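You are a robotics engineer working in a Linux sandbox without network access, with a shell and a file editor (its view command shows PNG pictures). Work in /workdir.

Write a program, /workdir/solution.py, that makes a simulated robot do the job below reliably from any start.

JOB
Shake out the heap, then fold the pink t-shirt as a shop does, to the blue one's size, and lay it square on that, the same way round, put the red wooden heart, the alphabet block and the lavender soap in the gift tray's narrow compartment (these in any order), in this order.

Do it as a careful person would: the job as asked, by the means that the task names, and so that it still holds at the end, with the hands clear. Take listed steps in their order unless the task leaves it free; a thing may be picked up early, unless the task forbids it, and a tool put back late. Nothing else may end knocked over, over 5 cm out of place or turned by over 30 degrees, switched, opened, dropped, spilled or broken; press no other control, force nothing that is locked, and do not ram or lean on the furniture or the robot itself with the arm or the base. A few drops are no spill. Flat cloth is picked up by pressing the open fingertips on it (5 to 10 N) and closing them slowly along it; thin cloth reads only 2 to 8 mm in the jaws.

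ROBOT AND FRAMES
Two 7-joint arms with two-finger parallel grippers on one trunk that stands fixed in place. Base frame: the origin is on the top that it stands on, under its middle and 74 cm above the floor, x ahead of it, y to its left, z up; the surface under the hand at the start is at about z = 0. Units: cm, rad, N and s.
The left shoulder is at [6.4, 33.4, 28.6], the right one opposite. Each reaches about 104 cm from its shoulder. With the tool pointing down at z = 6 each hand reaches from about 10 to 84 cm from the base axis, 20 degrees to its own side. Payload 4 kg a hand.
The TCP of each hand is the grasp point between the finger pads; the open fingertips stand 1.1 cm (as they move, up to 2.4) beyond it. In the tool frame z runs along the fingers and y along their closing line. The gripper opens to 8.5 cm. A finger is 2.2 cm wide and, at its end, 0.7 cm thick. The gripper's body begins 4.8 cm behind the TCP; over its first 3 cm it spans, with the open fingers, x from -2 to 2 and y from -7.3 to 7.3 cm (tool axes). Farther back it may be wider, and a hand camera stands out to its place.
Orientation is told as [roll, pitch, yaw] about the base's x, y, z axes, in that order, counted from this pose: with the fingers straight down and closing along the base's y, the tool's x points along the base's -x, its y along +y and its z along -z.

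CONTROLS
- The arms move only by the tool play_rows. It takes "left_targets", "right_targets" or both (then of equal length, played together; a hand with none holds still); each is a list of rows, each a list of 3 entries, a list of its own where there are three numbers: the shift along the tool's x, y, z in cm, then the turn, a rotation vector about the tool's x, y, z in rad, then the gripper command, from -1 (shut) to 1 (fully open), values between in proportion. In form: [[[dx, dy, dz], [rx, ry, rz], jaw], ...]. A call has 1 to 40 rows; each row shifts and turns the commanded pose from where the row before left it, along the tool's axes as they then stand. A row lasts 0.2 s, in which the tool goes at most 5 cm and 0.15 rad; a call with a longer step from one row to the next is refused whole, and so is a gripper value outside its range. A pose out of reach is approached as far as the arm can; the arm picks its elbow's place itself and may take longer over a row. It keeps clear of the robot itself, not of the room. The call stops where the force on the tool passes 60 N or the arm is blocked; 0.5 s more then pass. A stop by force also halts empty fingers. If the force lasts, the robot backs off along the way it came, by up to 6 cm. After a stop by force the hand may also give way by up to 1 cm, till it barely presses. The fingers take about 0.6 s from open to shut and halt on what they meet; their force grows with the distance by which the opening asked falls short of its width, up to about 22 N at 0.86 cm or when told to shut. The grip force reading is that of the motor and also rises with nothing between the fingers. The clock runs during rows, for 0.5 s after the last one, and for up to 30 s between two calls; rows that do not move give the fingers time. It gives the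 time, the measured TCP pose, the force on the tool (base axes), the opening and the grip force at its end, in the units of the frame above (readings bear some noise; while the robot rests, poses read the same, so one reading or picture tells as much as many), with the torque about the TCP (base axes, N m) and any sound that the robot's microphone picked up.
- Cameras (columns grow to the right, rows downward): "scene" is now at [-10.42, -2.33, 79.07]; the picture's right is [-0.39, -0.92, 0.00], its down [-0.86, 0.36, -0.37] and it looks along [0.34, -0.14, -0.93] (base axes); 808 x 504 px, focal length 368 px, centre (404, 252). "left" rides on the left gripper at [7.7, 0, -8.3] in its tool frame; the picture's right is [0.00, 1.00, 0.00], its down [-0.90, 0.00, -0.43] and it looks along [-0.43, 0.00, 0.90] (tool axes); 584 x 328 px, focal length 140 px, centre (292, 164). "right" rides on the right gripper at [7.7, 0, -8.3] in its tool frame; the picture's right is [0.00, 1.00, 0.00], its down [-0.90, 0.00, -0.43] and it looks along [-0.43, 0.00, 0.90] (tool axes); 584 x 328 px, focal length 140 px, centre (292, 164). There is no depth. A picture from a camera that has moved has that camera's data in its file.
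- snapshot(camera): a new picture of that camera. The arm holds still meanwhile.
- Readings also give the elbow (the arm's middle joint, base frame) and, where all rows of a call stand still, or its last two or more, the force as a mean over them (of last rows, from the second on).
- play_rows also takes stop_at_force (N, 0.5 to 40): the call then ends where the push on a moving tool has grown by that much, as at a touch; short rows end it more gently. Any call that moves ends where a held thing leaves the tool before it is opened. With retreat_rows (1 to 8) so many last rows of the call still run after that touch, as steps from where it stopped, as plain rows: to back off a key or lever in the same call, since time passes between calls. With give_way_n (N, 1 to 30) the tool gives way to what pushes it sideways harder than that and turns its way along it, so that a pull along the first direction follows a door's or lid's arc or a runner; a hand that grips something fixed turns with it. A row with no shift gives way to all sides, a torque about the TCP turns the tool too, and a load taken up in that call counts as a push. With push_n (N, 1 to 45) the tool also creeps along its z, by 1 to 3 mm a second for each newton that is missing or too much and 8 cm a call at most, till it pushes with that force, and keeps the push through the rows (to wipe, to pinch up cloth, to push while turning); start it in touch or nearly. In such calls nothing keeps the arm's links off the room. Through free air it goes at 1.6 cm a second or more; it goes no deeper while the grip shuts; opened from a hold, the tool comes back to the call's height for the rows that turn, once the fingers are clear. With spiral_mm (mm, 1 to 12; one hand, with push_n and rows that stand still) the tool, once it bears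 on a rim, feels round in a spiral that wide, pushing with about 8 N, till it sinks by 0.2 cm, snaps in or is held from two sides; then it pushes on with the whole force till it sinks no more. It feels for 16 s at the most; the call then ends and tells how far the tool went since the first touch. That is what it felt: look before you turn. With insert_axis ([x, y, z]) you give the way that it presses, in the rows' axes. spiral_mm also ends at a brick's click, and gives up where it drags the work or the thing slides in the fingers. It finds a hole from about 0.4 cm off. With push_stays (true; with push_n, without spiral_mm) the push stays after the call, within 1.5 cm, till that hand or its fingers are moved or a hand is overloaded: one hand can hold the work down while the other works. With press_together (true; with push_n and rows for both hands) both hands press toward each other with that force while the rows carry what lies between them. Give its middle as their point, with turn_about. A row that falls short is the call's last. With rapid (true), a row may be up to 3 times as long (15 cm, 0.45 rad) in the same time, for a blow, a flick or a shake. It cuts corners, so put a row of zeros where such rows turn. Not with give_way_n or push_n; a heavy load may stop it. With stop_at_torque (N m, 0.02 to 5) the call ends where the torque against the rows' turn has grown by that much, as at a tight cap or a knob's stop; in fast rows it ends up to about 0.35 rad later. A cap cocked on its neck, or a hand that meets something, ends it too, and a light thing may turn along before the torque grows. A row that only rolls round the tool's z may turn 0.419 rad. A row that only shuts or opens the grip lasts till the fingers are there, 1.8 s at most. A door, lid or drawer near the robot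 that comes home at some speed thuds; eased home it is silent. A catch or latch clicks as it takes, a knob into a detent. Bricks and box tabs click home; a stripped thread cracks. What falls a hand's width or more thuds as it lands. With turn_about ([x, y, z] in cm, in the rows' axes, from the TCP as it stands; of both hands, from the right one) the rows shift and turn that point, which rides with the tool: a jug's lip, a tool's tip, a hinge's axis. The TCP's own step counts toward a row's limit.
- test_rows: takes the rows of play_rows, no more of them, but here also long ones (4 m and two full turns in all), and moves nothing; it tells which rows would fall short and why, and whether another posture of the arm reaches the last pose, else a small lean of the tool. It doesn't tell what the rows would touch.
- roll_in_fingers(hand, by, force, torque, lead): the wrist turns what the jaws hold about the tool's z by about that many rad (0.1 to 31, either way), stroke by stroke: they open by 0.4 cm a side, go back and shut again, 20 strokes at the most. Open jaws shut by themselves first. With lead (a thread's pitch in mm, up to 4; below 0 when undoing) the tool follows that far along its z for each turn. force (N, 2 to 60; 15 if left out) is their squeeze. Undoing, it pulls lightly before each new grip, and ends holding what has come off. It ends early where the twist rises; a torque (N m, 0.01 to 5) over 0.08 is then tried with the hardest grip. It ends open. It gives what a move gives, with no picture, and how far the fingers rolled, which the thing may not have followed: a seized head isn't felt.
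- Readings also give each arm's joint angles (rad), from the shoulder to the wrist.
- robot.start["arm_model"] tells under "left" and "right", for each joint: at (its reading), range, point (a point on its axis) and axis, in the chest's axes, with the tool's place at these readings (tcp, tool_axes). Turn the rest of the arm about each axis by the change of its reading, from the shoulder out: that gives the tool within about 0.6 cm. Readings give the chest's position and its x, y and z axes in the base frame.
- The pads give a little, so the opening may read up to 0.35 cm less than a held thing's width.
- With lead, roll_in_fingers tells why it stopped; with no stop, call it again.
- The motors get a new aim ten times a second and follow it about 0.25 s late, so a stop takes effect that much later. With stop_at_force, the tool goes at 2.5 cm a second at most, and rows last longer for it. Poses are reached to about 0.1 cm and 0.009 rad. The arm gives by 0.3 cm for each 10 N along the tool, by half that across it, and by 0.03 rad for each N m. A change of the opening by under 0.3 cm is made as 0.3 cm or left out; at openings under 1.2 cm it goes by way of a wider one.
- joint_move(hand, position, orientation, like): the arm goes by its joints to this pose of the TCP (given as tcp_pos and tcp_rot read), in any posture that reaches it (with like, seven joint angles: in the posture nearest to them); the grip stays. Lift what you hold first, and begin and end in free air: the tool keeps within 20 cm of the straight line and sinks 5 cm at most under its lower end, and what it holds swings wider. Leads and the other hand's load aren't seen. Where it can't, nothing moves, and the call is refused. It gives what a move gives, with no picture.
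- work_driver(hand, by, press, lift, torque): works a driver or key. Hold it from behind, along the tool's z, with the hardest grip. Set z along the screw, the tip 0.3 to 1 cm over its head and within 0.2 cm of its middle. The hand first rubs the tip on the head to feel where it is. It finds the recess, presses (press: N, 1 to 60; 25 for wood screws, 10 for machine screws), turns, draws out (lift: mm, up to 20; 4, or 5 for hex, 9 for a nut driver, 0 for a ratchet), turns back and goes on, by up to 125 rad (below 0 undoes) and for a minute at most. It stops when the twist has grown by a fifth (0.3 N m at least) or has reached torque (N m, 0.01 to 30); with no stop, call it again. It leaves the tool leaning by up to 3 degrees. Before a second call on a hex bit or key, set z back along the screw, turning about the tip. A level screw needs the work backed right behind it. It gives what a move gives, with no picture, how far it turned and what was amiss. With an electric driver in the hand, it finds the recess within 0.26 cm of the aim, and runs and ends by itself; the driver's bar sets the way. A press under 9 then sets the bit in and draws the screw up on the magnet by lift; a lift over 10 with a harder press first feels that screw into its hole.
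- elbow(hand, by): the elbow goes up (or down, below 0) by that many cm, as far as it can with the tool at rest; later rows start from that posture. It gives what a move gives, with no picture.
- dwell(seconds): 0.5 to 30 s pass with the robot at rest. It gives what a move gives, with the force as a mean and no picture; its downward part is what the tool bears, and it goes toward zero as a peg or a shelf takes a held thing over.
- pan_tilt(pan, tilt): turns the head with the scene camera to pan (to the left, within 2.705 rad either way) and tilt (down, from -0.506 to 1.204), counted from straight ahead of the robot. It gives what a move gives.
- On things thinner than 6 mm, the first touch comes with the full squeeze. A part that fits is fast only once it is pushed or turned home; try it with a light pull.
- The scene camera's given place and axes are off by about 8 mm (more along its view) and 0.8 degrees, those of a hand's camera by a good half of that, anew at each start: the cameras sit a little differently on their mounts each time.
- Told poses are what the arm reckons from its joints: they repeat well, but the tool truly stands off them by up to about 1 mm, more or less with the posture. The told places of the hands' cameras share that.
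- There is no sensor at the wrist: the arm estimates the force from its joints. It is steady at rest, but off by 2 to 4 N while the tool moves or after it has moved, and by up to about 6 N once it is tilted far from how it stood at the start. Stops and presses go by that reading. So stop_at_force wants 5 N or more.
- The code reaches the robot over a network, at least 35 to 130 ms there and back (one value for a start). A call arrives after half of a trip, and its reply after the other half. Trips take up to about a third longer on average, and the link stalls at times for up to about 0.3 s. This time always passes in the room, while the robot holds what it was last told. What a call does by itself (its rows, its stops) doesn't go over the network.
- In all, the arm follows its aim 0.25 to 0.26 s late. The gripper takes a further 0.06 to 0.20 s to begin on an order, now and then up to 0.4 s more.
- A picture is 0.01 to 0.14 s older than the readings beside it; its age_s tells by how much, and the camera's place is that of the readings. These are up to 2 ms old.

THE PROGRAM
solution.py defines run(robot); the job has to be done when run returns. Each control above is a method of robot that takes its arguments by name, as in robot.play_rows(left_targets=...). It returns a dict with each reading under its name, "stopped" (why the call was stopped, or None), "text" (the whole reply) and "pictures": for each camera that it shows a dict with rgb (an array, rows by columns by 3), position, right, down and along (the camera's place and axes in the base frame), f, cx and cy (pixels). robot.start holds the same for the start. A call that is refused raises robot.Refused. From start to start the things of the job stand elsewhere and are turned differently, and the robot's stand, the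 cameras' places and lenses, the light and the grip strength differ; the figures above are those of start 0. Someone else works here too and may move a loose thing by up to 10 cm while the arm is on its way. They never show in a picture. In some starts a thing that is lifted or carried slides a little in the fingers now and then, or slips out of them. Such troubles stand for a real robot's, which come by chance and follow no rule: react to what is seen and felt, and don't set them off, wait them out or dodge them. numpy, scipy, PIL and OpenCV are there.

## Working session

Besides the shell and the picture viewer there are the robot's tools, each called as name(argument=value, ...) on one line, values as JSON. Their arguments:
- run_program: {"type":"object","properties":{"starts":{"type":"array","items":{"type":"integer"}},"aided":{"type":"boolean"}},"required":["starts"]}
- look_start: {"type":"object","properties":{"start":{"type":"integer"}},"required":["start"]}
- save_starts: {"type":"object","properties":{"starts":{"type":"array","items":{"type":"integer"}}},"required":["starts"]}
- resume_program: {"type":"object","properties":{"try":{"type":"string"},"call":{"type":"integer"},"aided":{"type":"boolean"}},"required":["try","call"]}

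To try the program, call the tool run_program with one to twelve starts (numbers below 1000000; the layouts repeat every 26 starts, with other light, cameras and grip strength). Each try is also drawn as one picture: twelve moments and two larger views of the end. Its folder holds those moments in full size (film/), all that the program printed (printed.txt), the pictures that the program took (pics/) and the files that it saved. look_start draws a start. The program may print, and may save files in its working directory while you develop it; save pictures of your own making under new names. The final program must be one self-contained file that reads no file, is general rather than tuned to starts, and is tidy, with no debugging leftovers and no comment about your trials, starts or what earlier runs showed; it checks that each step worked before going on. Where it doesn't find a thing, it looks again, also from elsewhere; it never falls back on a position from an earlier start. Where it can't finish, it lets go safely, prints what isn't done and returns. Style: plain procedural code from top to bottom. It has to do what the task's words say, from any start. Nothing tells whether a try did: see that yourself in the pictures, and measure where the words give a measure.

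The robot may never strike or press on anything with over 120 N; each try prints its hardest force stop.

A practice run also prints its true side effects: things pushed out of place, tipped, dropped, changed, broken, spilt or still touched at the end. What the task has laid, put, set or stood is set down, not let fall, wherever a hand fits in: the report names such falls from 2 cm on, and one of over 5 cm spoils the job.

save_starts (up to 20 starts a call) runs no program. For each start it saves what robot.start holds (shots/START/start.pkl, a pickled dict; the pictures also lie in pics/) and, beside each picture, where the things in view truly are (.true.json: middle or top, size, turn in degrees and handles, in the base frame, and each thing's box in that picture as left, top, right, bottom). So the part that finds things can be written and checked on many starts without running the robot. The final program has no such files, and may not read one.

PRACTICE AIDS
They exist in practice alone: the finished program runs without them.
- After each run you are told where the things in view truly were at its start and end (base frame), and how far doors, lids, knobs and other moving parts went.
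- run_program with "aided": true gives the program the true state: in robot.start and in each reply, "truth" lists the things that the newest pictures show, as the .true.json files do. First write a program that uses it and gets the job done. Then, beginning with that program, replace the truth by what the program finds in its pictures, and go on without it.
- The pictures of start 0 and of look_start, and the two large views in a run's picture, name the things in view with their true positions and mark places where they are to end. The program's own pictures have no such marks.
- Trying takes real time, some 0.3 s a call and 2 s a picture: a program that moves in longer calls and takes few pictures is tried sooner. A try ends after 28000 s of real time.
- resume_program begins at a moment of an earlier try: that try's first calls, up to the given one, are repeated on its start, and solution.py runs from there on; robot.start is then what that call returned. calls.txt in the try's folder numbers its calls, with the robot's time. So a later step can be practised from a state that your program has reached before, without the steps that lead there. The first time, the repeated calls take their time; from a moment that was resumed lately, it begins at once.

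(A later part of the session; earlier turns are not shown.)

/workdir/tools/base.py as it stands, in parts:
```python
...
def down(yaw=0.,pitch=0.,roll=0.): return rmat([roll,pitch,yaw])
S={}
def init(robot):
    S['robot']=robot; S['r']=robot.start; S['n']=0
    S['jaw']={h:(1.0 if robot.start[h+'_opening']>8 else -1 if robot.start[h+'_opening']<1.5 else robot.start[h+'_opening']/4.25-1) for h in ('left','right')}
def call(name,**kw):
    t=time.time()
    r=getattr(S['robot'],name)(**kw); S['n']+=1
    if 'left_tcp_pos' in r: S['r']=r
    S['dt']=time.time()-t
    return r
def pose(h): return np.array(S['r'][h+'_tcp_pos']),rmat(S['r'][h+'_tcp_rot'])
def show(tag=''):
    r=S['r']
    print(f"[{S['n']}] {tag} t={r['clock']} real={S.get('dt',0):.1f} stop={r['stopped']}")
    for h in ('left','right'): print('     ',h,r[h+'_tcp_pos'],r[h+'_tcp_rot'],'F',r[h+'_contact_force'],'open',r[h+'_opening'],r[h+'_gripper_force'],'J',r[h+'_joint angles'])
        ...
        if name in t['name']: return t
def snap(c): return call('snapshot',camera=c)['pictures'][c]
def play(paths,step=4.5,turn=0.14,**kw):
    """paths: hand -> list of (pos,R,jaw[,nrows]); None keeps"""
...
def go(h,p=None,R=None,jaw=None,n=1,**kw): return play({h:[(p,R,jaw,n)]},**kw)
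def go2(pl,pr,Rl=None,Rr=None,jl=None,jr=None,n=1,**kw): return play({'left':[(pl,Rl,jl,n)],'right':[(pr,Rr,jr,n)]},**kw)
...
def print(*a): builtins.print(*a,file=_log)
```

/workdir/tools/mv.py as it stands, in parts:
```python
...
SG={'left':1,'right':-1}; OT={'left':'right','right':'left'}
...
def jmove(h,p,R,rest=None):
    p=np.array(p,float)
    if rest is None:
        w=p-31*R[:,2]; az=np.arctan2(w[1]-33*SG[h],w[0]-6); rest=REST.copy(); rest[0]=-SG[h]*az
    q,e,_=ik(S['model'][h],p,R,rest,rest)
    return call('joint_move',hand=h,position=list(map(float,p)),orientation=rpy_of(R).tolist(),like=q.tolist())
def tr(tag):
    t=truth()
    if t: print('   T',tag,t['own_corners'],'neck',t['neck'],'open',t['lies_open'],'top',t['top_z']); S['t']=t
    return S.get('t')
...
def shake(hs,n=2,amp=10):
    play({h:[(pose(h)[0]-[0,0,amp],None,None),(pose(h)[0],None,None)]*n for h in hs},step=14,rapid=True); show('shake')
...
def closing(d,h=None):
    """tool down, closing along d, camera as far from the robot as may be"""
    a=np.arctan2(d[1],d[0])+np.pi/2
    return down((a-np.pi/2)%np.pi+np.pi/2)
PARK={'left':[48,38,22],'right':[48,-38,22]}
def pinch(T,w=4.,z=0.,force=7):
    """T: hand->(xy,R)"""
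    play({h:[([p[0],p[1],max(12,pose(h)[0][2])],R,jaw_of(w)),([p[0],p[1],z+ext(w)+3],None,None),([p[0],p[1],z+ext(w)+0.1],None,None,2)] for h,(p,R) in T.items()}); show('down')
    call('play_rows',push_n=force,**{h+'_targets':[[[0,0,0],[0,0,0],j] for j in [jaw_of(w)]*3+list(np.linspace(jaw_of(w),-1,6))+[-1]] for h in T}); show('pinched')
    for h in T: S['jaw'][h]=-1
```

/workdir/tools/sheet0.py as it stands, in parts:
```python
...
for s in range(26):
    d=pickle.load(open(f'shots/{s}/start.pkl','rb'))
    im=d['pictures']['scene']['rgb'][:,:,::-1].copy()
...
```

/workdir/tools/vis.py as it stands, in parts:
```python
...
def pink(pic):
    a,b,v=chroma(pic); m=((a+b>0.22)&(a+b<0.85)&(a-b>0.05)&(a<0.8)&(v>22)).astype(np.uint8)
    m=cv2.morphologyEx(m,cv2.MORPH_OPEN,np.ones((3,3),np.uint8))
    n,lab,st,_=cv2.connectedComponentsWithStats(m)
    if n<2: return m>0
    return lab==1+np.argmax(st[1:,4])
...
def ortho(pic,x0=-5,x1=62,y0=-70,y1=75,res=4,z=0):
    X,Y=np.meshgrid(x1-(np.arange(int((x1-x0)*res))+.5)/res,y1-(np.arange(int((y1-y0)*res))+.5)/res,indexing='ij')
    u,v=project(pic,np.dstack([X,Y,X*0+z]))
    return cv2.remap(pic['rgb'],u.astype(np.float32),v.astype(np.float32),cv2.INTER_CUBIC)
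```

run_program(starts=[1,5,3,12,18,19,20,25], aided=true)

```text
start 1: the program crashed; ended at 29 s after 12 calls; force stops 0; side effects: baby tee is still touched; picture: runs/006_start1/film.png
truly, at the start (base frame, cm): pink baby t-shirt middle [29.6, 0.7, 3.4], its own corners (two of the hem, then the upper outer ends) [[25.7, 5.5, 0.2], [27.4, 2.4, 0.2], [24.5, -7.3, 0.6], [38.6, 4.4, 0.1]], the middle of its top edge [33.9, -7.3, 0.8], 23% lying open; red wooden heart middle [37.5, -19.0, 1.7], turned 86.0 degrees; gift tray's narrow compartment top [17.6, 36.6, 0.5], turned 94.0 degrees; alphabet block middle [29.8, -18.4, 2.6], turned 92.0 degrees; lavender soap middle [22.2, -17.9, 1.9], turned 81.0 degrees; small green board middle [29.8, -18.4, 0.4], turned 86.0 degrees
truly, at the end (base frame, cm): pink baby t-shirt middle [42.9, 1.1, 39.1], its own corners (two of the hem, then the upper outer ends) [[36.4, -1.1, 27.4], [43.1, 2.8, 38.7], [46.4, -1.9, 32.8], [42.8, 4.8, 27.3]], the middle of its top edge [51.3, 4.6, 37.2], 16% lying open; red wooden heart middle [37.5, -19.0, 1.7], turned 86.0 degrees; gift tray's narrow compartment top [17.6, 36.6, 0.5], turned 94.0 degrees; alphabet block middle [29.8, -18.4, 2.6], turned 92.0 degrees; lavender soap middle [22.2, -17.9, 1.9], turned 81.0 degrees; folded blue baby t-shirt middle [33.7, 37.8, 3.5], turned 94.0 degrees; folded yellow baby t-shirt middle [33.1, 37.6, 1.5], turned 93.0 degrees; white gift tray middle [29.4, 37.4, 1.3], turned 94.0 degrees
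Traceback (most recent call last):
  File "solution.py", line 151, in run
    grab_air(B,H[k]+[0,0,.7])
    ~~~~~~~~^^^^^^^^^^^^^^^^^
  File "solution.py", line 139, in grab_air
    jmove(B,g-R[:,2]*12,R); show('pre')
    ~~~~~^^^^^^^^^^^^^^^^^
  File "solution.py", line 116, in jmove
    return call('joint_move',hand=h,position=list(map(float,p)),orientation=rpy_of(R).tolist(),like=q.tolist())
  File "solution.py", line 14, in call
    r=getattr(S['robot'],name)(**kw); S['n']+=1
Refused: it found no way there; nothing moved

start 5: the program ran to its end; ended at 89 s after 46 calls; force stops 0; side effects: none; picture: runs/006_start5/film.png
truly, at the start (base frame, cm): pink baby t-shirt middle [36.3, 6.5, 3.0], its own corners (two of the hem, then the upper outer ends) [[37.8, 3.7, 0.1], [31.5, 1.2, 0.2], [28.6, 3.1, 0.1], [42.5, 11.8, 0.2]], the middle of its top edge [32.7, 5.3, 3.4], 22% lying open; red wooden heart middle [29.0, -21.1, 1.7], turned -84.0 degrees; gift tray's narrow compartment top [21.9, 39.2, 0.5], turned 107.0 degrees; alphabet block middle [36.7, -20.3, 2.6], turned -78.0 degrees; lavender soap middle [44.2, -19.5, 1.9], turned -89.0 degrees; small green board middle [36.7, -20.3, 0.4], turned -84.0 degrees
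truly, at the end (base frame, cm): pink baby t-shirt middle [40.9, 21.4, 2.4], its own corners (two of the hem, then the upper outer ends) [[39.9, 22.4, 3.8], [39.0, 24.9, 1.9], [43.3, 23.9, 0.9], [39.6, 26.0, 2.8]], the middle of its top edge [36.4, 13.6, 0.9], 24% lying open; red wooden heart middle [29.0, -21.1, 1.7], turned -84.0 degrees; gift tray's narrow compartment top [21.9, 39.2, 0.5], turned 107.0 degrees; alphabet block middle [36.7, -20.3, 2.6], turned -78.0 degrees; lavender soap middle [44.2, -19.5, 1.9], turned -89.0 degrees; folded blue baby t-shirt middle [37.2, 44.1, 3.5], turned 108.0 degrees; folded yellow baby t-shirt middle [36.8, 43.5, 1.5], turned 107.0 degrees; white gift tray middle [33.2, 42.7, 1.3], turned 107.0 degrees; small green board middle [36.7, -20.3, 0.4], turned -84.0 degrees

start 3: the program crashed; ended at 56 s after 22 calls; force stops 0; side effects: baby tee is still touched; picture: runs/006_start3/film.png
truly, at the start (base frame, cm): pink baby t-shirt middle [30.0, -42.6, 3.4], its own corners (two of the hem, then the upper outer ends) [[33.2, -37.4, 0.2], [31.0, -40.0, 0.2], [20.8, -40.5, 0.6], [36.5, -50.0, 0.1]], the middle of its top edge [24.0, -49.4, 0.8], 23% lying open; red wooden heart middle [32.8, -21.0, 1.7], turned -91.0 degrees; gift tray's narrow compartment top [24.2, 34.3, 0.5], turned 110.0 degrees; alphabet block middle [40.6, -21.1, 2.6], turned -85.0 degrees; lavender soap middle [48.2, -21.3, 1.9], turned -96.0 degrees; small green board middle [40.6, -21.1, 0.4], turned -91.0 degrees
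truly, at the end (base frame, cm): pink baby t-shirt middle [42.3, 2.3, 25.2], its own corners (two of the hem, then the upper outer ends) [[41.9, 0.3, 43.9], [40.1, -1.6, 25.5], [47.1, 6.4, 8.0], [35.0, 1.9, 20.8]], the middle of its top edge [39.9, 3.7, 12.2], 12% lying open; red wooden heart middle [32.8, -21.0, 1.7], turned -91.0 degrees; gift tray's narrow compartment top [24.2, 34.3, 0.5], turned 110.0 degrees; alphabet block middle [40.6, -21.1, 2.6], turned -85.0 degrees; lavender soap middle [48.2, -21.3, 1.9], turned -96.0 degrees; small green board middle [40.6, -21.1, 0.4], turned -91.0 degrees
Traceback (most recent call last):
  File "solution.py", line 159, in run
    grab_air(A,np.array(t['own_corners'][1-k])+[0,0,.7])
    ~~~~~~~~^^^^^^^^^^^^^^^^^^^^^^^^^^^^^^^^^^^^^^^^^^^^
  File "solution.py", line 139, in grab_air
    jmove(B,g-R[:,2]*12,R); show('pre')
    ~~~~~^^^^^^^^^^^^^^^^^
  File "solution.py", line 116, in jmove
    return call('joint_move',hand=h,position=list(map(float,p)),orientation=rpy_of(R).tolist(),like=q.tolist())
  File "solution.py", line 14, in call
    r=getattr(S['robot'],name)(**kw); S['n']+=1
Refused: it found no way there; nothing moved

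start 12: the program ran to its end; ended at 84 s after 46 calls; force stops 0; side effects: none; picture: runs/006_start12/film.png
truly, at the start (base frame, cm): pink baby t-shirt middle [36.3, 6.5, 3.0], its own corners (two of the hem, then the upper outer ends) [[37.8, 3.7, 0.1], [31.5, 1.2, 0.2], [28.6, 3.1, 0.1], [42.5, 11.8, 0.2]], the middle of its top edge [32.7, 5.3, 3.4], 22% lying open; red wooden heart middle [36.1, -20.2, 1.7], turned 100.0 degrees; gift tray's narrow compartment top [22.4, 43.6, 0.5], turned 80.0 degrees; alphabet block middle [28.5, -21.5, 2.6], turned 106.0 degrees; lavender soap middle [21.0, -22.9, 1.9], turned 95.0 degrees; small green board middle [28.5, -21.5, 0.4], turned 100.0 degrees
truly, at the end (base frame, cm): pink baby t-shirt middle [48.5, 21.0, 2.2], its own corners (two of the hem, then the upper outer ends) [[31.4, 20.3, 0.6], [47.1, 24.0, 1.2], [51.9, 21.7, 0.1], [50.4, 16.1, 2.2]], the middle of its top edge [49.3, 25.2, 0.6], 24% lying open; red wooden heart middle [36.1, -20.2, 1.7], turned 100.0 degrees; gift tray's narrow compartment top [22.4, 43.6, 0.5], turned 80.0 degrees; alphabet block middle [28.5, -21.5, 2.6], turned 106.0 degrees; lavender soap middle [21.0, -22.9, 1.9], turned 95.0 degrees; folded blue baby t-shirt middle [38.3, 40.9, 3.5], turned 80.0 degrees; folded yellow baby t-shirt middle [37.9, 41.7, 1.5], turned 79.0 degrees; white gift tray middle [34.0, 41.5, 1.3], turned 80.0 degrees; small green board middle [28.5, -21.5, 0.4], turned 100.0 degrees

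start 18: the program crashed; ended at 29 s after 12 calls; force stops 0; side effects: baby tee is still touched; picture: runs/006_start18/film.png
truly, at the start (base frame, cm): pink baby t-shirt middle [34.6, 10.7, 3.4], its own corners (two of the hem, then the upper outer ends) [[30.7, 15.5, 0.2], [32.4, 12.4, 0.2], [29.5, 2.7, 0.6], [43.6, 14.4, 0.1]], the middle of its top edge [38.9, 2.7, 0.8], 23% lying open; red wooden heart middle [45.7, -18.2, 1.7], turned 86.0 degrees; gift tray's narrow compartment top [23.9, 46.1, 0.5], turned 108.0 degrees; alphabet block middle [37.9, -17.7, 2.6], turned 92.0 degrees; lavender soap middle [30.4, -17.2, 1.9], turned 81.0 degrees; small green board middle [37.9, -17.7, 0.4], turned 86.0 degrees
truly, at the end (base frame, cm): pink baby t-shirt middle [43.0, 1.2, 39.0], its own corners (two of the hem, then the upper outer ends) [[37.1, 0.4, 26.8], [43.5, 2.4, 38.9], [45.4, -2.1, 33.6], [42.6, 4.9, 27.0]], the middle of its top edge [51.5, 1.5, 36.9], 15% lying open; red wooden heart middle [45.7, -18.2, 1.7], turned 86.0 degrees; gift tray's narrow compartment top [23.9, 46.1, 0.5], turned 108.0 degrees; alphabet block middle [37.9, -17.7, 2.6], turned 92.0 degrees; lavender soap middle [30.4, -17.2, 1.9], turned 81.0 degrees; folded blue baby t-shirt middle [39.2, 51.2, 3.5], turned 108.0 degrees; folded yellow baby t-shirt middle [38.8, 50.6, 1.5], turned 108.0 degrees; white gift tray middle [35.2, 49.8, 1.3], turned 108.0 degrees
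Traceback (most recent call last):
  File "solution.py", line 151, in run
    grab_air(B,H[k]+[0,0,.7])
    ~~~~~~~~^^^^^^^^^^^^^^^^^
  File "solution.py", line 139, in grab_air
    jmove(B,g-R[:,2]*12,R); show('pre')
    ~~~~~^^^^^^^^^^^^^^^^^
  File "solution.py", line 116, in jmove
    return call('joint_move',hand=h,position=list(map(float,p)),orientation=rpy_of(R).tolist(),like=q.tolist())
  File "solution.py", line 14, in call
    r=getattr(S['robot'],name)(**kw); S['n']+=1
Refused: it found no way there; nothing moved

start 19: the program crashed; ended at 52 s after 22 calls; force stops 0; side effects: baby tee is still touched; picture: runs/006_start19/film.png
truly, at the start (base frame, cm): pink baby t-shirt middle [34.7, 5.4, 3.0], its own corners (two of the hem, then the upper outer ends) [[33.2, 8.3, 0.1], [39.5, 10.8, 0.2], [42.4, 8.9, 0.1], [28.5, 0.2, 0.1]], the middle of its top edge [38.3, 6.7, 3.4], 22% lying open; red wooden heart middle [33.2, -23.3, 1.7], turned -67.0 degrees; gift tray's narrow compartment top [26.7, 35.8, 0.5], turned 97.0 degrees; alphabet block middle [40.3, -20.3, 2.6], turned -61.0 degrees; lavender soap middle [47.3, -17.3, 1.9], turned -72.0 degrees; small green board middle [40.3, -20.3, 0.4], turned -67.0 degrees
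truly, at the end (base frame, cm): pink baby t-shirt middle [44.1, 0.1, 24.7], its own corners (two of the hem, then the upper outer ends) [[42.1, -0.1, 44.2], [41.4, -4.5, 24.3], [48.5, 0.3, 7.5], [41.7, 3.9, 20.3]], the middle of its top edge [44.2, 1.2, 11.9], 13% lying open; red wooden heart middle [33.2, -23.3, 1.7], turned -67.0 degrees; gift tray's narrow compartment top [26.7, 35.8, 0.5], turned 97.0 degrees; alphabet block middle [40.3, -20.3, 2.6], turned -61.0 degrees; lavender soap middle [47.3, -17.3, 1.9], turned -72.0 degrees; small green board middle [40.3, -20.3, 0.4], turned -67.0 degrees
Traceback (most recent call last):
  File "solution.py", line 159, in run
    grab_air(A,np.array(t['own_corners'][1-k])+[0,0,.7])
    ~~~~~~~~^^^^^^^^^^^^^^^^^^^^^^^^^^^^^^^^^^^^^^^^^^^^
  File "solution.py", line 139, in grab_air
    jmove(B,g-R[:,2]*12,R); show('pre')
    ~~~~~^^^^^^^^^^^^^^^^^
  File "solution.py", line 116, in jmove
    return call('joint_move',hand=h,position=list(map(float,p)),orientation=rpy_of(R).tolist(),like=q.tolist())
  File "solution.py", line 14, in call
    r=getattr(S['robot'],name)(**kw); S['n']+=1
Refused: it found no way there; nothing moved

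start 20: the program crashed; ended at 56 s after 22 calls; force stops 0; side effects: baby tee is still touched; picture: runs/006_start20/film.png
truly, at the start (base frame, cm): pink baby t-shirt middle [36.3, 6.5, 3.0], its own corners (two of the hem, then the upper outer ends) [[37.8, 3.7, 0.1], [31.5, 1.2, 0.2], [28.6, 3.1, 0.1], [42.5, 11.8, 0.2]], the middle of its top edge [32.7, 5.3, 3.4], 22% lying open; red wooden heart middle [35.6, -23.2, 1.7], turned 96.0 degrees; gift tray's narrow compartment top [24.4, 42.2, 0.5], turned 102.0 degrees; alphabet block middle [27.9, -24.1, 2.6], turned 102.0 degrees; lavender soap middle [20.3, -24.9, 1.9], turned 91.0 degrees; small green board middle [27.9, -24.1, 0.4], turned 96.0 degrees
truly, at the end (base frame, cm): pink baby t-shirt middle [43.8, 1.5, 28.9], its own corners (two of the hem, then the upper outer ends) [[40.5, -0.7, 25.2], [41.1, 3.4, 12.1], [46.4, 4.2, 10.8], [42.2, 0.9, 46.1]], the middle of its top edge [47.2, -4.0, 30.7], 11% lying open; red wooden heart middle [35.6, -23.2, 1.7], turned 96.0 degrees; gift tray's narrow compartment top [24.4, 42.2, 0.5], turned 102.0 degrees; alphabet block middle [27.9, -24.1, 2.6], turned 102.0 degrees; lavender soap middle [20.3, -24.9, 1.9], turned 91.0 degrees; small green board middle [27.9, -24.1, 0.4], turned 96.0 degrees
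Traceback (most recent call last):
  File "solution.py", line 159, in run
    grab_air(A,np.array(t['own_corners'][1-k])+[0,0,.7])
    ~~~~~~~~^^^^^^^^^^^^^^^^^^^^^^^^^^^^^^^^^^^^^^^^^^^^
  File "solution.py", line 139, in grab_air
    jmove(B,g-R[:,2]*12,R); show('pre')
    ~~~~~^^^^^^^^^^^^^^^^^
  File "solution.py", line 116, in jmove
    return call('joint_move',hand=h,position=list(map(float,p)),orientation=rpy_of(R).tolist(),like=q.tolist())
  File "solution.py", line 14, in call
    r=getattr(S['robot'],name)(**kw); S['n']+=1
Refused: it found no way there; nothing moved

start 25: the program ran to its end; ended at 88 s after 37 calls; force stops 0; side effects: none; picture: runs/006_start25/film.png
truly, at the start (base frame, cm): pink baby t-shirt middle [29.7, 10.4, 3.0], its own corners (two of the hem, then the upper outer ends) [[28.2, 13.3, 0.1], [34.5, 15.8, 0.2], [37.4, 13.9, 0.1], [23.5, 5.2, 0.1]], the middle of its top edge [33.3, 11.7, 3.4], 22% lying open; red wooden heart middle [19.1, -18.7, 1.7], turned -85.0 degrees; gift tray's narrow compartment top [21.8, 42.8, 0.5], turned 111.0 degrees; alphabet block middle [26.9, -18.0, 2.6], turned -79.0 degrees; lavender soap middle [34.4, -17.3, 1.9], turned -90.0 degrees; small green board middle [26.9, -18.0, 0.4], turned -85.0 degrees
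truly, at the end (base frame, cm): pink baby t-shirt middle [37.8, -3.4, 2.9], its own corners (two of the hem, then the upper outer ends) [[40.8, 6.6, 0.5], [37.4, -6.6, 2.6], [38.5, -11.4, 0.1], [43.9, -1.4, 0.2]], the middle of its top edge [39.3, -8.6, 0.9], 22% lying open; red wooden heart middle [19.1, -18.7, 1.7], turned -85.0 degrees; gift tray's narrow compartment top [21.8, 42.8, 0.5], turned 111.0 degrees; alphabet block middle [26.9, -18.0, 2.6], turned -79.0 degrees; lavender soap middle [34.4, -17.3, 1.9], turned -90.0 degrees; folded blue baby t-shirt middle [36.8, 48.6, 3.5], turned 111.0 degrees; folded yellow baby t-shirt middle [36.4, 48.0, 1.5], turned 110.0 degrees; white gift tray middle [32.8, 47.0, 1.3], turned 111.0 degrees; small green board middle [26.9, -18.0, 0.4], turned -85.0 degrees
```

```bash
cd /workdir; cat >> tools/vis.py <<'E'
X1,Y1,RES=62,75,4
def cell(i,j): return np.stack([X1-(np.asarray(i)+.5)/RES,Y1-(np.asarray(j)+.5)/RES],-1)
def shirt_pts(pic,z=0.7):
    o=ortho(pic,z=z); m=pink({'rgb':o}); return cell(*np.nonzero(m)),o
E
cat > tools/e4.py <<'E'
def park(hs=('left','right')):
    play({h:[([*pose(h)[0][:2],max(14,pose(h)[0][2])],None,None),(PARK[h],DN,None)] for h in hs})
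def look(tag):
    p=snap('scene'); t=tr(tag); P,o=shirt_pts(p)
    pickle.dump((p,t),open(f"s{S['n']:03d}_{tag}.pkl",'wb')); return P,t
def lay1(A,yc):
    p=pose(A)[0]
    play({A:[([p[0],p[1],20],None,None),([40,yc,42],DN,None)]}); show('up')
    shake([A])
    play({A:[([x,yc,z],None,None) for x,z in [(48,38),(46,30),(38,18),(28,9),(17,4)]]}); show('laid')
    go(A,jaw=0); park([A])
def lay2(yc,dmax):
    a,b=pose('left')[0],pose('right')[0]; d=np.linalg.norm(a-b)
    play({h:[([*pose(h)[0][:2],15],None,None),([38,yc+SG[h]*max(d,16)/2,38],down(np.pi),None)] for h in SG}); show('up2'); d=max(d,16)
    f0=np.array(S['r']['left_contact_force'])-S['r']['right_contact_force']
    while d<dmax:
        d+=1.5; go2([38,yc+d/2,38],[38,yc-d/2,38]); f=np.array(S['r']['left_contact_force'])-S['r']['right_contact_force']; print(d,f,f0,S['r']['left_opening'],S['r']['right_opening'])
        if f[1]-f0[1]<-10: break
    d-=1.5;go2([38,yc+d/2,38],[38,yc-d/2,38])
    shake(['left','right']); snap('scene'); tr('spread')
    return d
def run(robot):
    init(robot); S['model']=robot.start['arm_model']; t0=time.time()
    c=np.array([t for t in robot.start['truth'] if 'pink' in t['name']][0]['centre'])
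    for h in ('right','left'): jmove(h,PARK[h],DN); show()
    call('pan_tilt',pan=0,tilt=1.1); snap('scene'); snap('right'); snap('left')
    A='right'; yc=7
    play({A:[([c[0],c[1],20],None,1),([c[0],c[1],5.],None,None)]}); go(A,jaw=-1); show('pick')
    lay1(A,yc); P,t=look('rope1')
    for k in (2,3):
        tip=P[P[:,0]>P[:,0].max()-0.7].mean(0); near=P[np.linalg.norm(P-tip,axis=1)<3].mean(0)
        print('tip',tip,near); pinch({A:(near,closing([0,1]))},w=5)
        lay1(A,yc); P,t=look(f'rope{k}')
    T={}
    for h,s in (('left',1),('right',-1)):
        tip=P[s*P[:,0]>(s*P[:,0]).max()-0.7].mean(0); near=P[np.linalg.norm(P-tip,axis=1)<3].mean(0); T[h]=(near,closing([0,1]))
    pinch(T,w=5); d=lay2(yc,42)
    play({h:[([x,yc+SG[h]*d/2,z],None,None) for x,z in [(48,28),(45,16),(36,8),(24,3.5)]] for h in SG}); show('laid')
    go2(None,None,jl=0,jr=0); park(); P,t=look('diag')
    H=np.array(t['own_corners'][:2])[:,:2]; H=H[np.argsort(-H[:,1])]; T={}
    for h,q in zip(SG,H):
        near=P[np.linalg.norm(P-q,axis=1)<3].mean(0); T[h]=(near,closing([1,0]))
    pinch(T,w=5); d=lay2(yc,30)
    play({h:[([x,yc+SG[h]*d/2,z],None,None) for x,z in [(50,34),(46,22),(36,12),(26,6),(17,3.5)]] for h in SG}); show('laid')
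    go2(None,None,jl=0,jr=0); park(); P,t=look('flat')
    go('right',[30,yc,22]); snap('right')
    print('wall',time.time()-t0)
E
cat tools/base.py tools/kin.py tools/vis.py tools/mv.py tools/e4.py > solution.py
```

```text
(no output)
```

run_program(starts=[1,5,12,18,19,20,25,23], aided=true)

```text
start 1: the program ran to its end; ended at 145 s after 60 calls; force stops 0; side effects: none; picture: runs/007_start1/film.png
truly, at the start (base frame, cm): pink baby t-shirt middle [29.6, 0.7, 3.4], its own corners (two of the hem, then the upper outer ends) [[25.7, 5.5, 0.2], [27.4, 2.4, 0.2], [24.5, -7.3, 0.6], [38.6, 4.4, 0.1]], the middle of its top edge [33.9, -7.3, 0.8], 23% lying open; red wooden heart middle [37.5, -19.0, 1.7], turned 86.0 degrees; gift tray's narrow compartment top [17.6, 36.6, 0.5], turned 94.0 degrees; alphabet block middle [29.8, -18.4, 2.6], turned 92.0 degrees; lavender soap middle [22.2, -17.9, 1.9], turned 81.0 degrees; small green board middle [29.8, -18.4, 0.4], turned 86.0 degrees
truly, at the end (base frame, cm): pink baby t-shirt middle [26.5, 11.4, 1.1], its own corners (two of the hem, then the upper outer ends) [[19.8, 14.8, 3.4], [20.5, -5.1, 3.9], [34.3, 15.4, 2.6], [42.0, 20.6, 1.2]], the middle of its top edge [23.1, 22.2, 0.4], 43% lying open; red wooden heart middle [37.5, -19.0, 1.7], turned 86.0 degrees; gift tray's narrow compartment top [17.6, 36.6, 0.5], turned 94.0 degrees; alphabet block middle [29.8, -18.4, 2.6], turned 92.0 degrees; lavender soap middle [22.2, -17.9, 1.9], turned 81.0 degrees; folded blue baby t-shirt middle [33.7, 37.9, 3.5], turned 94.0 degrees; folded yellow baby t-shirt middle [33.1, 37.6, 1.5], turned 93.0 degrees; white gift tray middle [29.4, 37.4, 1.3], turned 94.0 degrees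; small green board middle [29.8, -18.4, 0.4], turned 86.0 degrees

start 5: the program ran to its end; ended at 142 s after 67 calls; force stops 1, the hardest at 63 N; side effects: none; picture: runs/007_start5/film.png
truly, at the start (base frame, cm): pink baby t-shirt middle [36.3, 6.5, 3.0], its own corners (two of the hem, then the upper outer ends) [[37.8, 3.7, 0.1], [31.5, 1.2, 0.2], [28.6, 3.1, 0.1], [42.5, 11.8, 0.2]], the middle of its top edge [32.7, 5.3, 3.4], 22% lying open; red wooden heart middle [29.0, -21.1, 1.7], turned -84.0 degrees; gift tray's narrow compartment top [21.9, 39.2, 0.5], turned 107.0 degrees; alphabet block middle [36.7, -20.3, 2.6], turned -78.0 degrees; lavender soap middle [44.2, -19.5, 1.9], turned -89.0 degrees; small green board middle [36.7, -20.3, 0.4], turned -84.0 degrees
truly, at the end (base frame, cm): pink baby t-shirt middle [24.7, 4.3, 1.3], its own corners (two of the hem, then the upper outer ends) [[30.9, 13.9, 2.3], [23.3, 18.4, 1.4], [36.8, 3.1, 0.2], [27.5, -10.9, 0.8]], the middle of its top edge [19.3, -4.1, 0.3], 37% lying open; red wooden heart middle [29.0, -21.1, 1.7], turned -84.0 degrees; gift tray's narrow compartment top [21.9, 39.2, 0.5], turned 107.0 degrees; alphabet block middle [36.7, -20.3, 2.6], turned -78.0 degrees; lavender soap middle [44.2, -19.5, 1.9], turned -89.0 degrees; folded blue baby t-shirt middle [37.2, 44.1, 3.5], turned 108.0 degrees; folded yellow baby t-shirt middle [36.8, 43.5, 1.5], turned 107.0 degrees; white gift tray middle [33.2, 42.7, 1.3], turned 107.0 degrees; small green board middle [36.7, -20.3, 0.4], turned -84.0 degrees

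start 12: the program ran to its end; ended at 135 s after 55 calls; force stops 0; side effects: none; picture: runs/007_start12/film.png
truly, at the start (base frame, cm): pink baby t-shirt middle [36.3, 6.5, 3.0], its own corners (two of the hem, then the upper outer ends) [[37.8, 3.7, 0.1], [31.5, 1.2, 0.2], [28.6, 3.1, 0.1], [42.5, 11.8, 0.2]], the middle of its top edge [32.7, 5.3, 3.4], 22% lying open; red wooden heart middle [36.1, -20.2, 1.7], turned 100.0 degrees; gift tray's narrow compartment top [22.4, 43.6, 0.5], turned 80.0 degrees; alphabet block middle [28.5, -21.5, 2.6], turned 106.0 degrees; lavender soap middle [21.0, -22.9, 1.9], turned 95.0 degrees; small green board middle [28.5, -21.5, 0.4], turned 100.0 degrees
truly, at the end (base frame, cm): pink baby t-shirt middle [36.1, 5.7, 0.6], its own corners (two of the hem, then the upper outer ends) [[28.1, 17.4, 1.6], [21.4, -4.1, 1.9], [45.1, -9.8, 1.3], [45.7, 23.7, 0.7]], the middle of its top edge [50.7, 4.6, 0.4], 82% lying open; red wooden heart middle [36.1, -20.2, 1.7], turned 100.0 degrees; gift tray's narrow compartment top [22.4, 43.6, 0.5], turned 80.0 degrees; alphabet block middle [28.5, -21.5, 2.6], turned 106.0 degrees; lavender soap middle [21.0, -22.9, 1.9], turned 95.0 degrees; folded blue baby t-shirt middle [38.3, 40.9, 3.5], turned 80.0 degrees; folded yellow baby t-shirt middle [37.9, 41.7, 1.5], turned 79.0 degrees; white gift tray middle [34.0, 41.5, 1.3], turned 80.0 degrees; small green board middle [28.5, -21.5, 0.4], turned 100.0 degrees

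start 18: the program ran to its end; ended at 150 s after 55 calls; force stops 0; side effects: none; picture: runs/007_start18/film.png
truly, at the start (base frame, cm): pink baby t-shirt middle [34.6, 10.7, 3.4], its own corners (two of the hem, then the upper outer ends) [[30.7, 15.5, 0.2], [32.4, 12.4, 0.2], [29.5, 2.7, 0.6], [43.6, 14.4, 0.1]], the middle of its top edge [38.9, 2.7, 0.8], 23% lying open; red wooden heart middle [45.7, -18.2, 1.7], turned 86.0 degrees; gift tray's narrow compartment top [23.9, 46.1, 0.5], turned 108.0 degrees; alphabet block middle [37.9, -17.7, 2.6], turned 92.0 degrees; lavender soap middle [30.4, -17.2, 1.9], turned 81.0 degrees; small green board middle [37.9, -17.7, 0.4], turned 86.0 degrees
truly, at the end (base frame, cm): pink baby t-shirt middle [35.6, 7.5, 0.5], its own corners (two of the hem, then the upper outer ends) [[22.9, 20.2, 1.9], [21.1, -2.3, 2.0], [42.8, -12.2, 0.7], [44.6, 26.1, 0.9]], the middle of its top edge [50.6, 6.8, 0.2], 86% lying open; red wooden heart middle [45.7, -18.2, 1.7], turned 86.0 degrees; gift tray's narrow compartment top [23.9, 46.1, 0.5], turned 108.0 degrees; alphabet block middle [37.9, -17.7, 2.6], turned 92.0 degrees; lavender soap middle [30.4, -17.2, 1.9], turned 81.0 degrees; folded blue baby t-shirt middle [39.2, 51.2, 3.5], turned 108.0 degrees; folded yellow baby t-shirt middle [38.8, 50.6, 1.5], turned 108.0 degrees; white gift tray middle [35.2, 49.8, 1.3], turned 108.0 degrees; small green board middle [37.9, -17.7, 0.4], turned 86.0 degrees

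start 19: the program ran to its end; ended at 138 s after 56 calls; force stops 0; side effects: none; picture: runs/007_start19/film.png
truly, at the start (base frame, cm): pink baby t-shirt middle [34.7, 5.4, 3.0], its own corners (two of the hem, then the upper outer ends) [[33.2, 8.3, 0.1], [39.5, 10.8, 0.2], [42.4, 8.9, 0.1], [28.5, 0.2, 0.1]], the middle of its top edge [38.3, 6.7, 3.4], 22% lying open; red wooden heart middle [33.2, -23.3, 1.7], turned -67.0 degrees; gift tray's narrow compartment top [26.7, 35.8, 0.5], turned 97.0 degrees; alphabet block middle [40.3, -20.3, 2.6], turned -61.0 degrees; lavender soap middle [47.3, -17.3, 1.9], turned -72.0 degrees; small green board middle [40.3, -20.3, 0.4], turned -67.0 degrees
truly, at the end (base frame, cm): pink baby t-shirt middle [47.4, 7.3, 2.4], its own corners (two of the hem, then the upper outer ends) [[54.2, 4.8, 1.2], [50.1, 14.5, 3.7], [45.8, 19.0, 0.1], [41.7, 0.5, 0.1]], the middle of its top edge [54.5, 7.4, 0.2], 24% lying open; red wooden heart middle [33.2, -23.3, 1.7], turned -67.0 degrees; gift tray's narrow compartment top [26.7, 35.8, 0.5], turned 97.0 degrees; alphabet block middle [40.3, -20.3, 2.6], turned -61.0 degrees; lavender soap middle [47.3, -17.3, 1.9], turned -72.0 degrees; folded blue baby t-shirt middle [42.7, 38.0, 3.5], turned 97.0 degrees; folded yellow baby t-shirt middle [42.1, 37.5, 1.5], turned 97.0 degrees; white gift tray middle [38.4, 37.3, 1.3], turned 97.0 degrees; small green board middle [40.3, -20.3, 0.4], turned -67.0 degrees

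start 20: the program ran to its end; ended at 145 s after 57 calls; force stops 0; side effects: none; picture: runs/007_start20/film.png
truly, at the start (base frame, cm): pink baby t-shirt middle [36.3, 6.5, 3.0], its own corners (two of the hem, then the upper outer ends) [[37.8, 3.7, 0.1], [31.5, 1.2, 0.2], [28.6, 3.1, 0.1], [42.5, 11.8, 0.2]], the middle of its top edge [32.7, 5.3, 3.4], 22% lying open; red wooden heart middle [35.6, -23.2, 1.7], turned 96.0 degrees; gift tray's narrow compartment top [24.4, 42.2, 0.5], turned 102.0 degrees; alphabet block middle [27.9, -24.1, 2.6], turned 102.0 degrees; lavender soap middle [20.3, -24.9, 1.9], turned 91.0 degrees; small green board middle [27.9, -24.1, 0.4], turned 96.0 degrees
truly, at the end (base frame, cm): pink baby t-shirt middle [36.8, 5.5, 0.6], its own corners (two of the hem, then the upper outer ends) [[25.7, 19.5, 2.0], [23.5, -3.3, 2.2], [43.2, -14.1, 0.5], [46.8, 23.1, 1.0]], the middle of its top edge [50.8, 3.5, 0.2], 83% lying open; red wooden heart middle [35.6, -23.2, 1.7], turned 96.0 degrees; gift tray's narrow compartment top [24.4, 42.2, 0.5], turned 102.0 degrees; alphabet block middle [27.9, -24.1, 2.6], turned 102.0 degrees; lavender soap middle [20.3, -24.9, 1.9], turned 91.0 degrees; folded blue baby t-shirt middle [40.1, 45.8, 3.5], turned 103.0 degrees; folded yellow baby t-shirt middle [39.6, 45.1, 1.5], turned 102.0 degrees; white gift tray middle [35.9, 44.7, 1.3], turned 102.0 degrees; small green board middle [27.9, -24.1, 0.4], turned 96.0 degrees

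start 25: the program ran to its end; ended at 166 s after 56 calls; force stops 0; side effects: none; picture: runs/007_start25/film.png
truly, at the start (base frame, cm): pink baby t-shirt middle [29.7, 10.4, 3.0], its own corners (two of the hem, then the upper outer ends) [[28.2, 13.3, 0.1], [34.5, 15.8, 0.2], [37.4, 13.9, 0.1], [23.5, 5.2, 0.1]], the middle of its top edge [33.3, 11.7, 3.4], 22% lying open; red wooden heart middle [19.1, -18.7, 1.7], turned -85.0 degrees; gift tray's narrow compartment top [21.8, 42.8, 0.5], turned 111.0 degrees; alphabet block middle [26.9, -18.0, 2.6], turned -79.0 degrees; lavender soap middle [34.4, -17.3, 1.9], turned -90.0 degrees; small green board middle [26.9, -18.0, 0.4], turned -85.0 degrees
truly, at the end (base frame, cm): pink baby t-shirt middle [25.4, 4.4, 1.6], its own corners (two of the hem, then the upper outer ends) [[21.1, -1.4, 3.0], [22.9, 16.9, 3.5], [35.4, 10.6, 0.1], [26.4, -9.5, 1.4]], the middle of its top edge [23.5, -2.3, 0.2], 37% lying open; red wooden heart middle [19.1, -18.7, 1.7], turned -85.0 degrees; gift tray's narrow compartment top [21.8, 42.8, 0.5], turned 111.0 degrees; alphabet block middle [26.9, -18.0, 2.6], turned -79.0 degrees; lavender soap middle [34.4, -17.3, 1.9], turned -90.0 degrees; folded blue baby t-shirt middle [36.8, 48.6, 3.5], turned 111.0 degrees; folded yellow baby t-shirt middle [36.4, 48.0, 1.5], turned 110.0 degrees; white gift tray middle [32.8, 47.0, 1.3], turned 111.0 degrees; small green board middle [26.9, -18.0, 0.4], turned -85.0 degrees

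start 23: the program ran to its end; ended at 150 s after 58 calls; force stops 1, the hardest at 60 N; side effects: none; picture: runs/007_start23/film.png
truly, at the start (base frame, cm): pink baby t-shirt middle [36.4, 6.3, 3.4], its own corners (two of the hem, then the upper outer ends) [[40.3, 1.5, 0.2], [38.6, 4.6, 0.2], [41.5, 14.3, 0.6], [27.4, 2.6, 0.1]], the middle of its top edge [32.1, 14.3, 0.8], 23% lying open; red wooden heart middle [42.3, -16.4, 1.7], turned 118.0 degrees; gift tray's narrow compartment top [24.9, 43.6, 0.5], turned 106.0 degrees; alphabet block middle [35.5, -20.0, 2.6], turned 124.0 degrees; lavender soap middle [28.7, -23.5, 1.9], turned 113.0 degrees; small green board middle [35.5, -20.0, 0.4], turned 118.0 degrees
truly, at the end (base frame, cm): pink baby t-shirt middle [27.5, 0.2, 1.7], its own corners (two of the hem, then the upper outer ends) [[11.8, 9.6, 0.3], [18.2, -2.8, 3.1], [42.6, 5.4, 0.4], [27.3, -0.6, 0.1]], the middle of its top edge [38.6, -4.9, 0.8], 39% lying open; red wooden heart middle [42.3, -16.4, 1.7], turned 118.0 degrees; gift tray's narrow compartment top [24.9, 43.6, 0.5], turned 106.0 degrees; alphabet block middle [35.5, -20.0, 2.6], turned 124.0 degrees; lavender soap middle [28.7, -23.5, 1.9], turned 113.0 degrees; folded blue baby t-shirt middle [40.3, 48.4, 3.5], turned 107.0 degrees; folded yellow baby t-shirt middle [39.9, 47.7, 1.5], turned 106.0 degrees; white gift tray middle [36.3, 47.0, 1.3], turned 106.0 degrees; small green board middle [35.5, -20.0, 0.4], turned 118.0 degrees
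```

```bash
cd /workdir; cat > tools/states.py <<'E'
exec(open('tools/base.py').read()); exec(open('tools/vis.py').read())
import glob
# usage: states.py run res [tags]
run=sys.argv[1]; res=float(sys.argv[2]); rows=[]
for d in sorted(glob.glob(f'runs/{run}_start*'),key=lambda s:int(s.split('start')[1])):
    row=[]
    for f in sorted(glob.glob(d+'/s*.pkl')):
        if len(sys.argv)>3 and not any(a in f.split('/')[-1] for a in sys.argv[3:]): continue
        p,t=pickle.load(open(f,'rb'))[:2]
        o=ortho(p,8,58,-20,32,res,0.7)[:,:,::-1].copy()
        if t:
            for q,c in zip(t['own_corners']+[t['neck']],[(0,255,0)]*2+[(255,0,0)]*2+[(0,255,255)]): cv2.circle(o,(int((32-q[1])*res),int((58-q[0])*res)),3,c,1)
        cv2.putText(o,d.split('start')[1]+' '+f.split('/')[-1][:-4]+(' %.2f'%t['lies_open'] if t else ''),(2,12),0,0.4,(255,255,255),1); row.append(o)
    if row: rows.append(row)
if max(map(len,rows))<=2: a=sum(rows,[]); n=int(1900//a[0].shape[1]); rows=[a[i:i+n] for i in range(0,len(a),n)]
n=max(map(len,rows)); M=np.vstack([np.hstack(r+[r[0]*0]*(n-len(r))) for r in rows]); cv2.imwrite('out/m.png',M); print(M.shape)
E
python3 tools/states.py 007 4.6; grep wall runs/007*/log.txt
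```

```text
(1832, 1195, 3)
runs/007_start1/log.txt:wall 593.1733348369598
runs/007_start12/log.txt:wall 563.5520825386047
runs/007_start18/log.txt:wall 583.2546339035034
runs/007_start19/log.txt:wall 603.7068614959717
runs/007_start20/log.txt:wall 533.6133077144623
runs/007_start23/log.txt:wall 650.2719352245331
runs/007_start25/log.txt:wall 706.8009986877441
runs/007_start5/log.txt:wall 499.4214565753937
```

View /workdir/out/m.png

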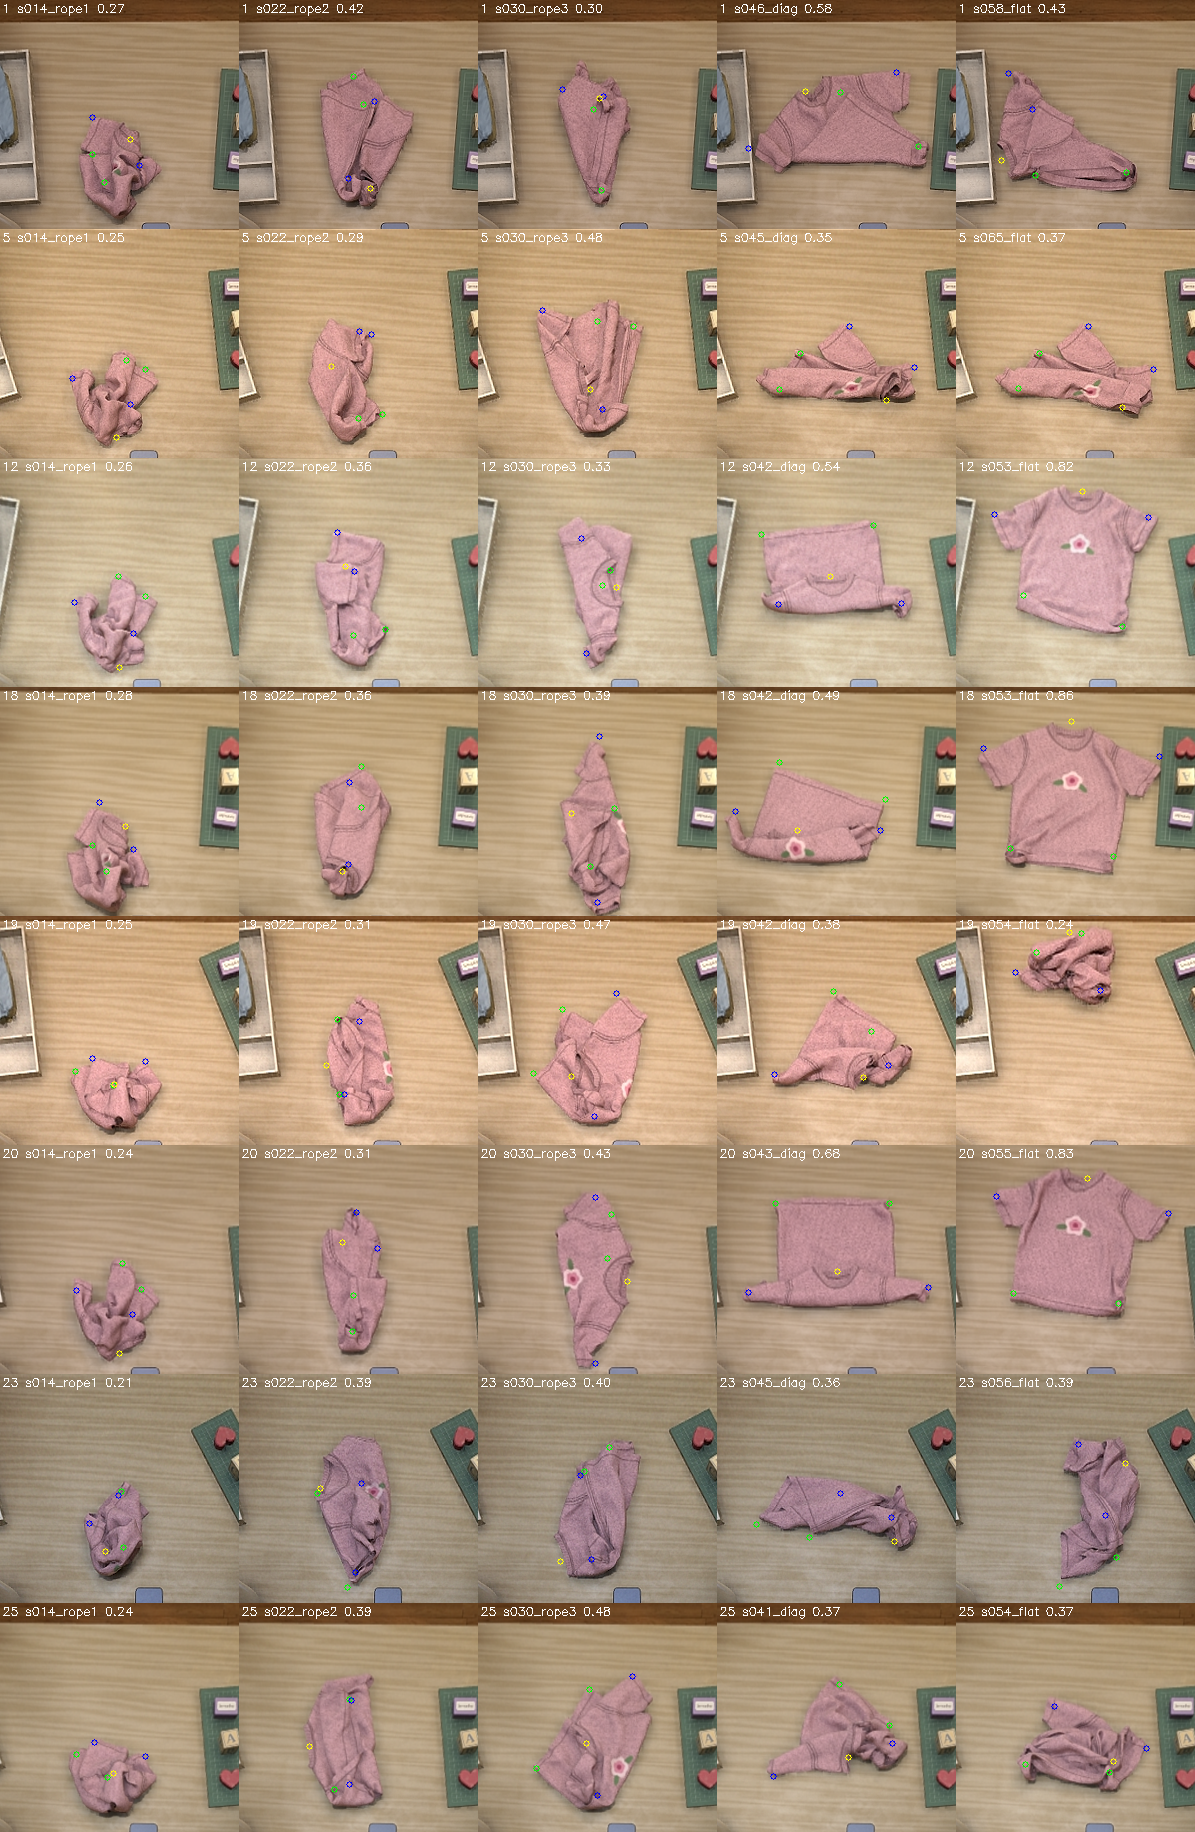

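```bash
cd /workdir; cat > /tmp/t.py <<'E'
exec(open('tools/base.py').read()); exec(open('tools/vis.py').read())
import glob
def load(f):
    j=json.load(open(f[:-4]+'.json')); p={k:(np.array(v) if isinstance(v,list) else v) for k,v in j.items()}; p['rgb']=cv2.imread(f)[:,:,::-1].copy(); return p
ims=[]
for s in (18,20):
    f=sorted(glob.glob(f'runs/007_start{s}/pics/*_right.png'))[-1]
    o=ortho(load(f),15,57,-20,30,18,0.5)[:,:,::-1].copy()
    for x in range(15,57,5): cv2.line(o,(0,(57-x)*18),(900,(57-x)*18),(255,255,255),1) if 0 else cv2.putText(o,f'-{x}',(0,(57-x)*18+4),0,.4,(0,0,0),1)
    for y in range(-20,30,5): cv2.putText(o,f'|{y}',((30-y)*18-2,12),0,.4,(0,0,0),1)
    ims.append(o)
cv2.imwrite('out/m.png',np.hstack(ims))
ims=[]
for s in range(26):
    d=pickle.load(open(f'shots/{s}/start.pkl','rb'))
    o=ortho(d['pictures']['scene'],-30,65,-75,85,2.3,0)[:,:,::-1].copy()
    for y in (-33,33): cv2.circle(o,(int((85-y)*2.3),int(59*2.3)),12,(0,0,255),1)
    cv2.putText(o,str(s),(2,22),0,0.8,(0,255,255),2); ims.append(o)
ims+=[ims[0]*0]*4
cv2.imwrite('out/m2.png',np.vstack([np.hstack(ims[i:i+5]) for i in range(0,30,5)]))
E
python3 /tmp/t.py; grep -v '^   ' runs/007_start20/log.txt | cut -c1-100 | tail -42
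```

```text
[1]  t=8.2 real=5.7 stop=None
[2]  t=15.4 real=4.4 stop=None
[8] pick t=23.8 real=27.5 stop=None
[9] up t=26.3 real=21.6 stop=None
[10] shake t=28.7 real=15.8 stop=None
[11] laid t=32.2 real=26.8 stop=None
tip [32.6  6.2] [31.2  5.9]
[15] down t=42.5 real=4.6 stop=None
[16] pinched t=46.2 real=18.8 stop=None
[17] up t=49.2 real=17.5 stop=None
[18] shake t=51.4 real=12.4 stop=None
[19] laid t=54.9 real=21.3 stop=None
tip [43.5  7.5] [42.1  7.2]
[23] down t=63.9 real=4.5 stop=None
[24] pinched t=72.1 real=32.5 stop=None
[25] up t=74.5 real=11.8 stop=None
[26] shake t=77.5 real=11.2 stop=None
[27] laid t=81.8 real=18.7 stop=None
[31] down t=91.5 real=4.9 stop=None
[32] pinched t=97.2 real=22.9 stop=None
[33] up2 t=100.2 real=15.5 stop=None
36.06137873407251 [ 2.2 -8.  -2.2] [ 1.3 -4.3 -0.3] 0.52 0.48
37.56137873407251 [  1.4 -12.   -1.1] [ 1.3 -4.3 -0.3] 0.56 0.48
39.06137873407251 [  1.8 -19.5  -2. ] [ 1.3 -4.3 -0.3] 0.6 0.56
[38] shake t=105.3 real=8.7 stop=None
[40] laid t=110.4 real=27.4 stop=None
[44] down t=120.2 real=4.2 stop=None
[45] pinched t=124.2 real=16.6 stop=None
[46] up2 t=127.9 real=16.6 stop=None
23.411919130920502 [ -3.2 -16.4  -3. ] [-1.8 -6.6 -2.4] 0.4 0.44
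24.911919130920502 [ -3.5 -26.4  -1.6] [-1.8 -6.6 -2.4] 0.48 0.44
[50] shake t=132.2 real=7.8 stop=None
[52] laid t=136.2 real=16.0 stop=None
wall 533.6133077144623
```

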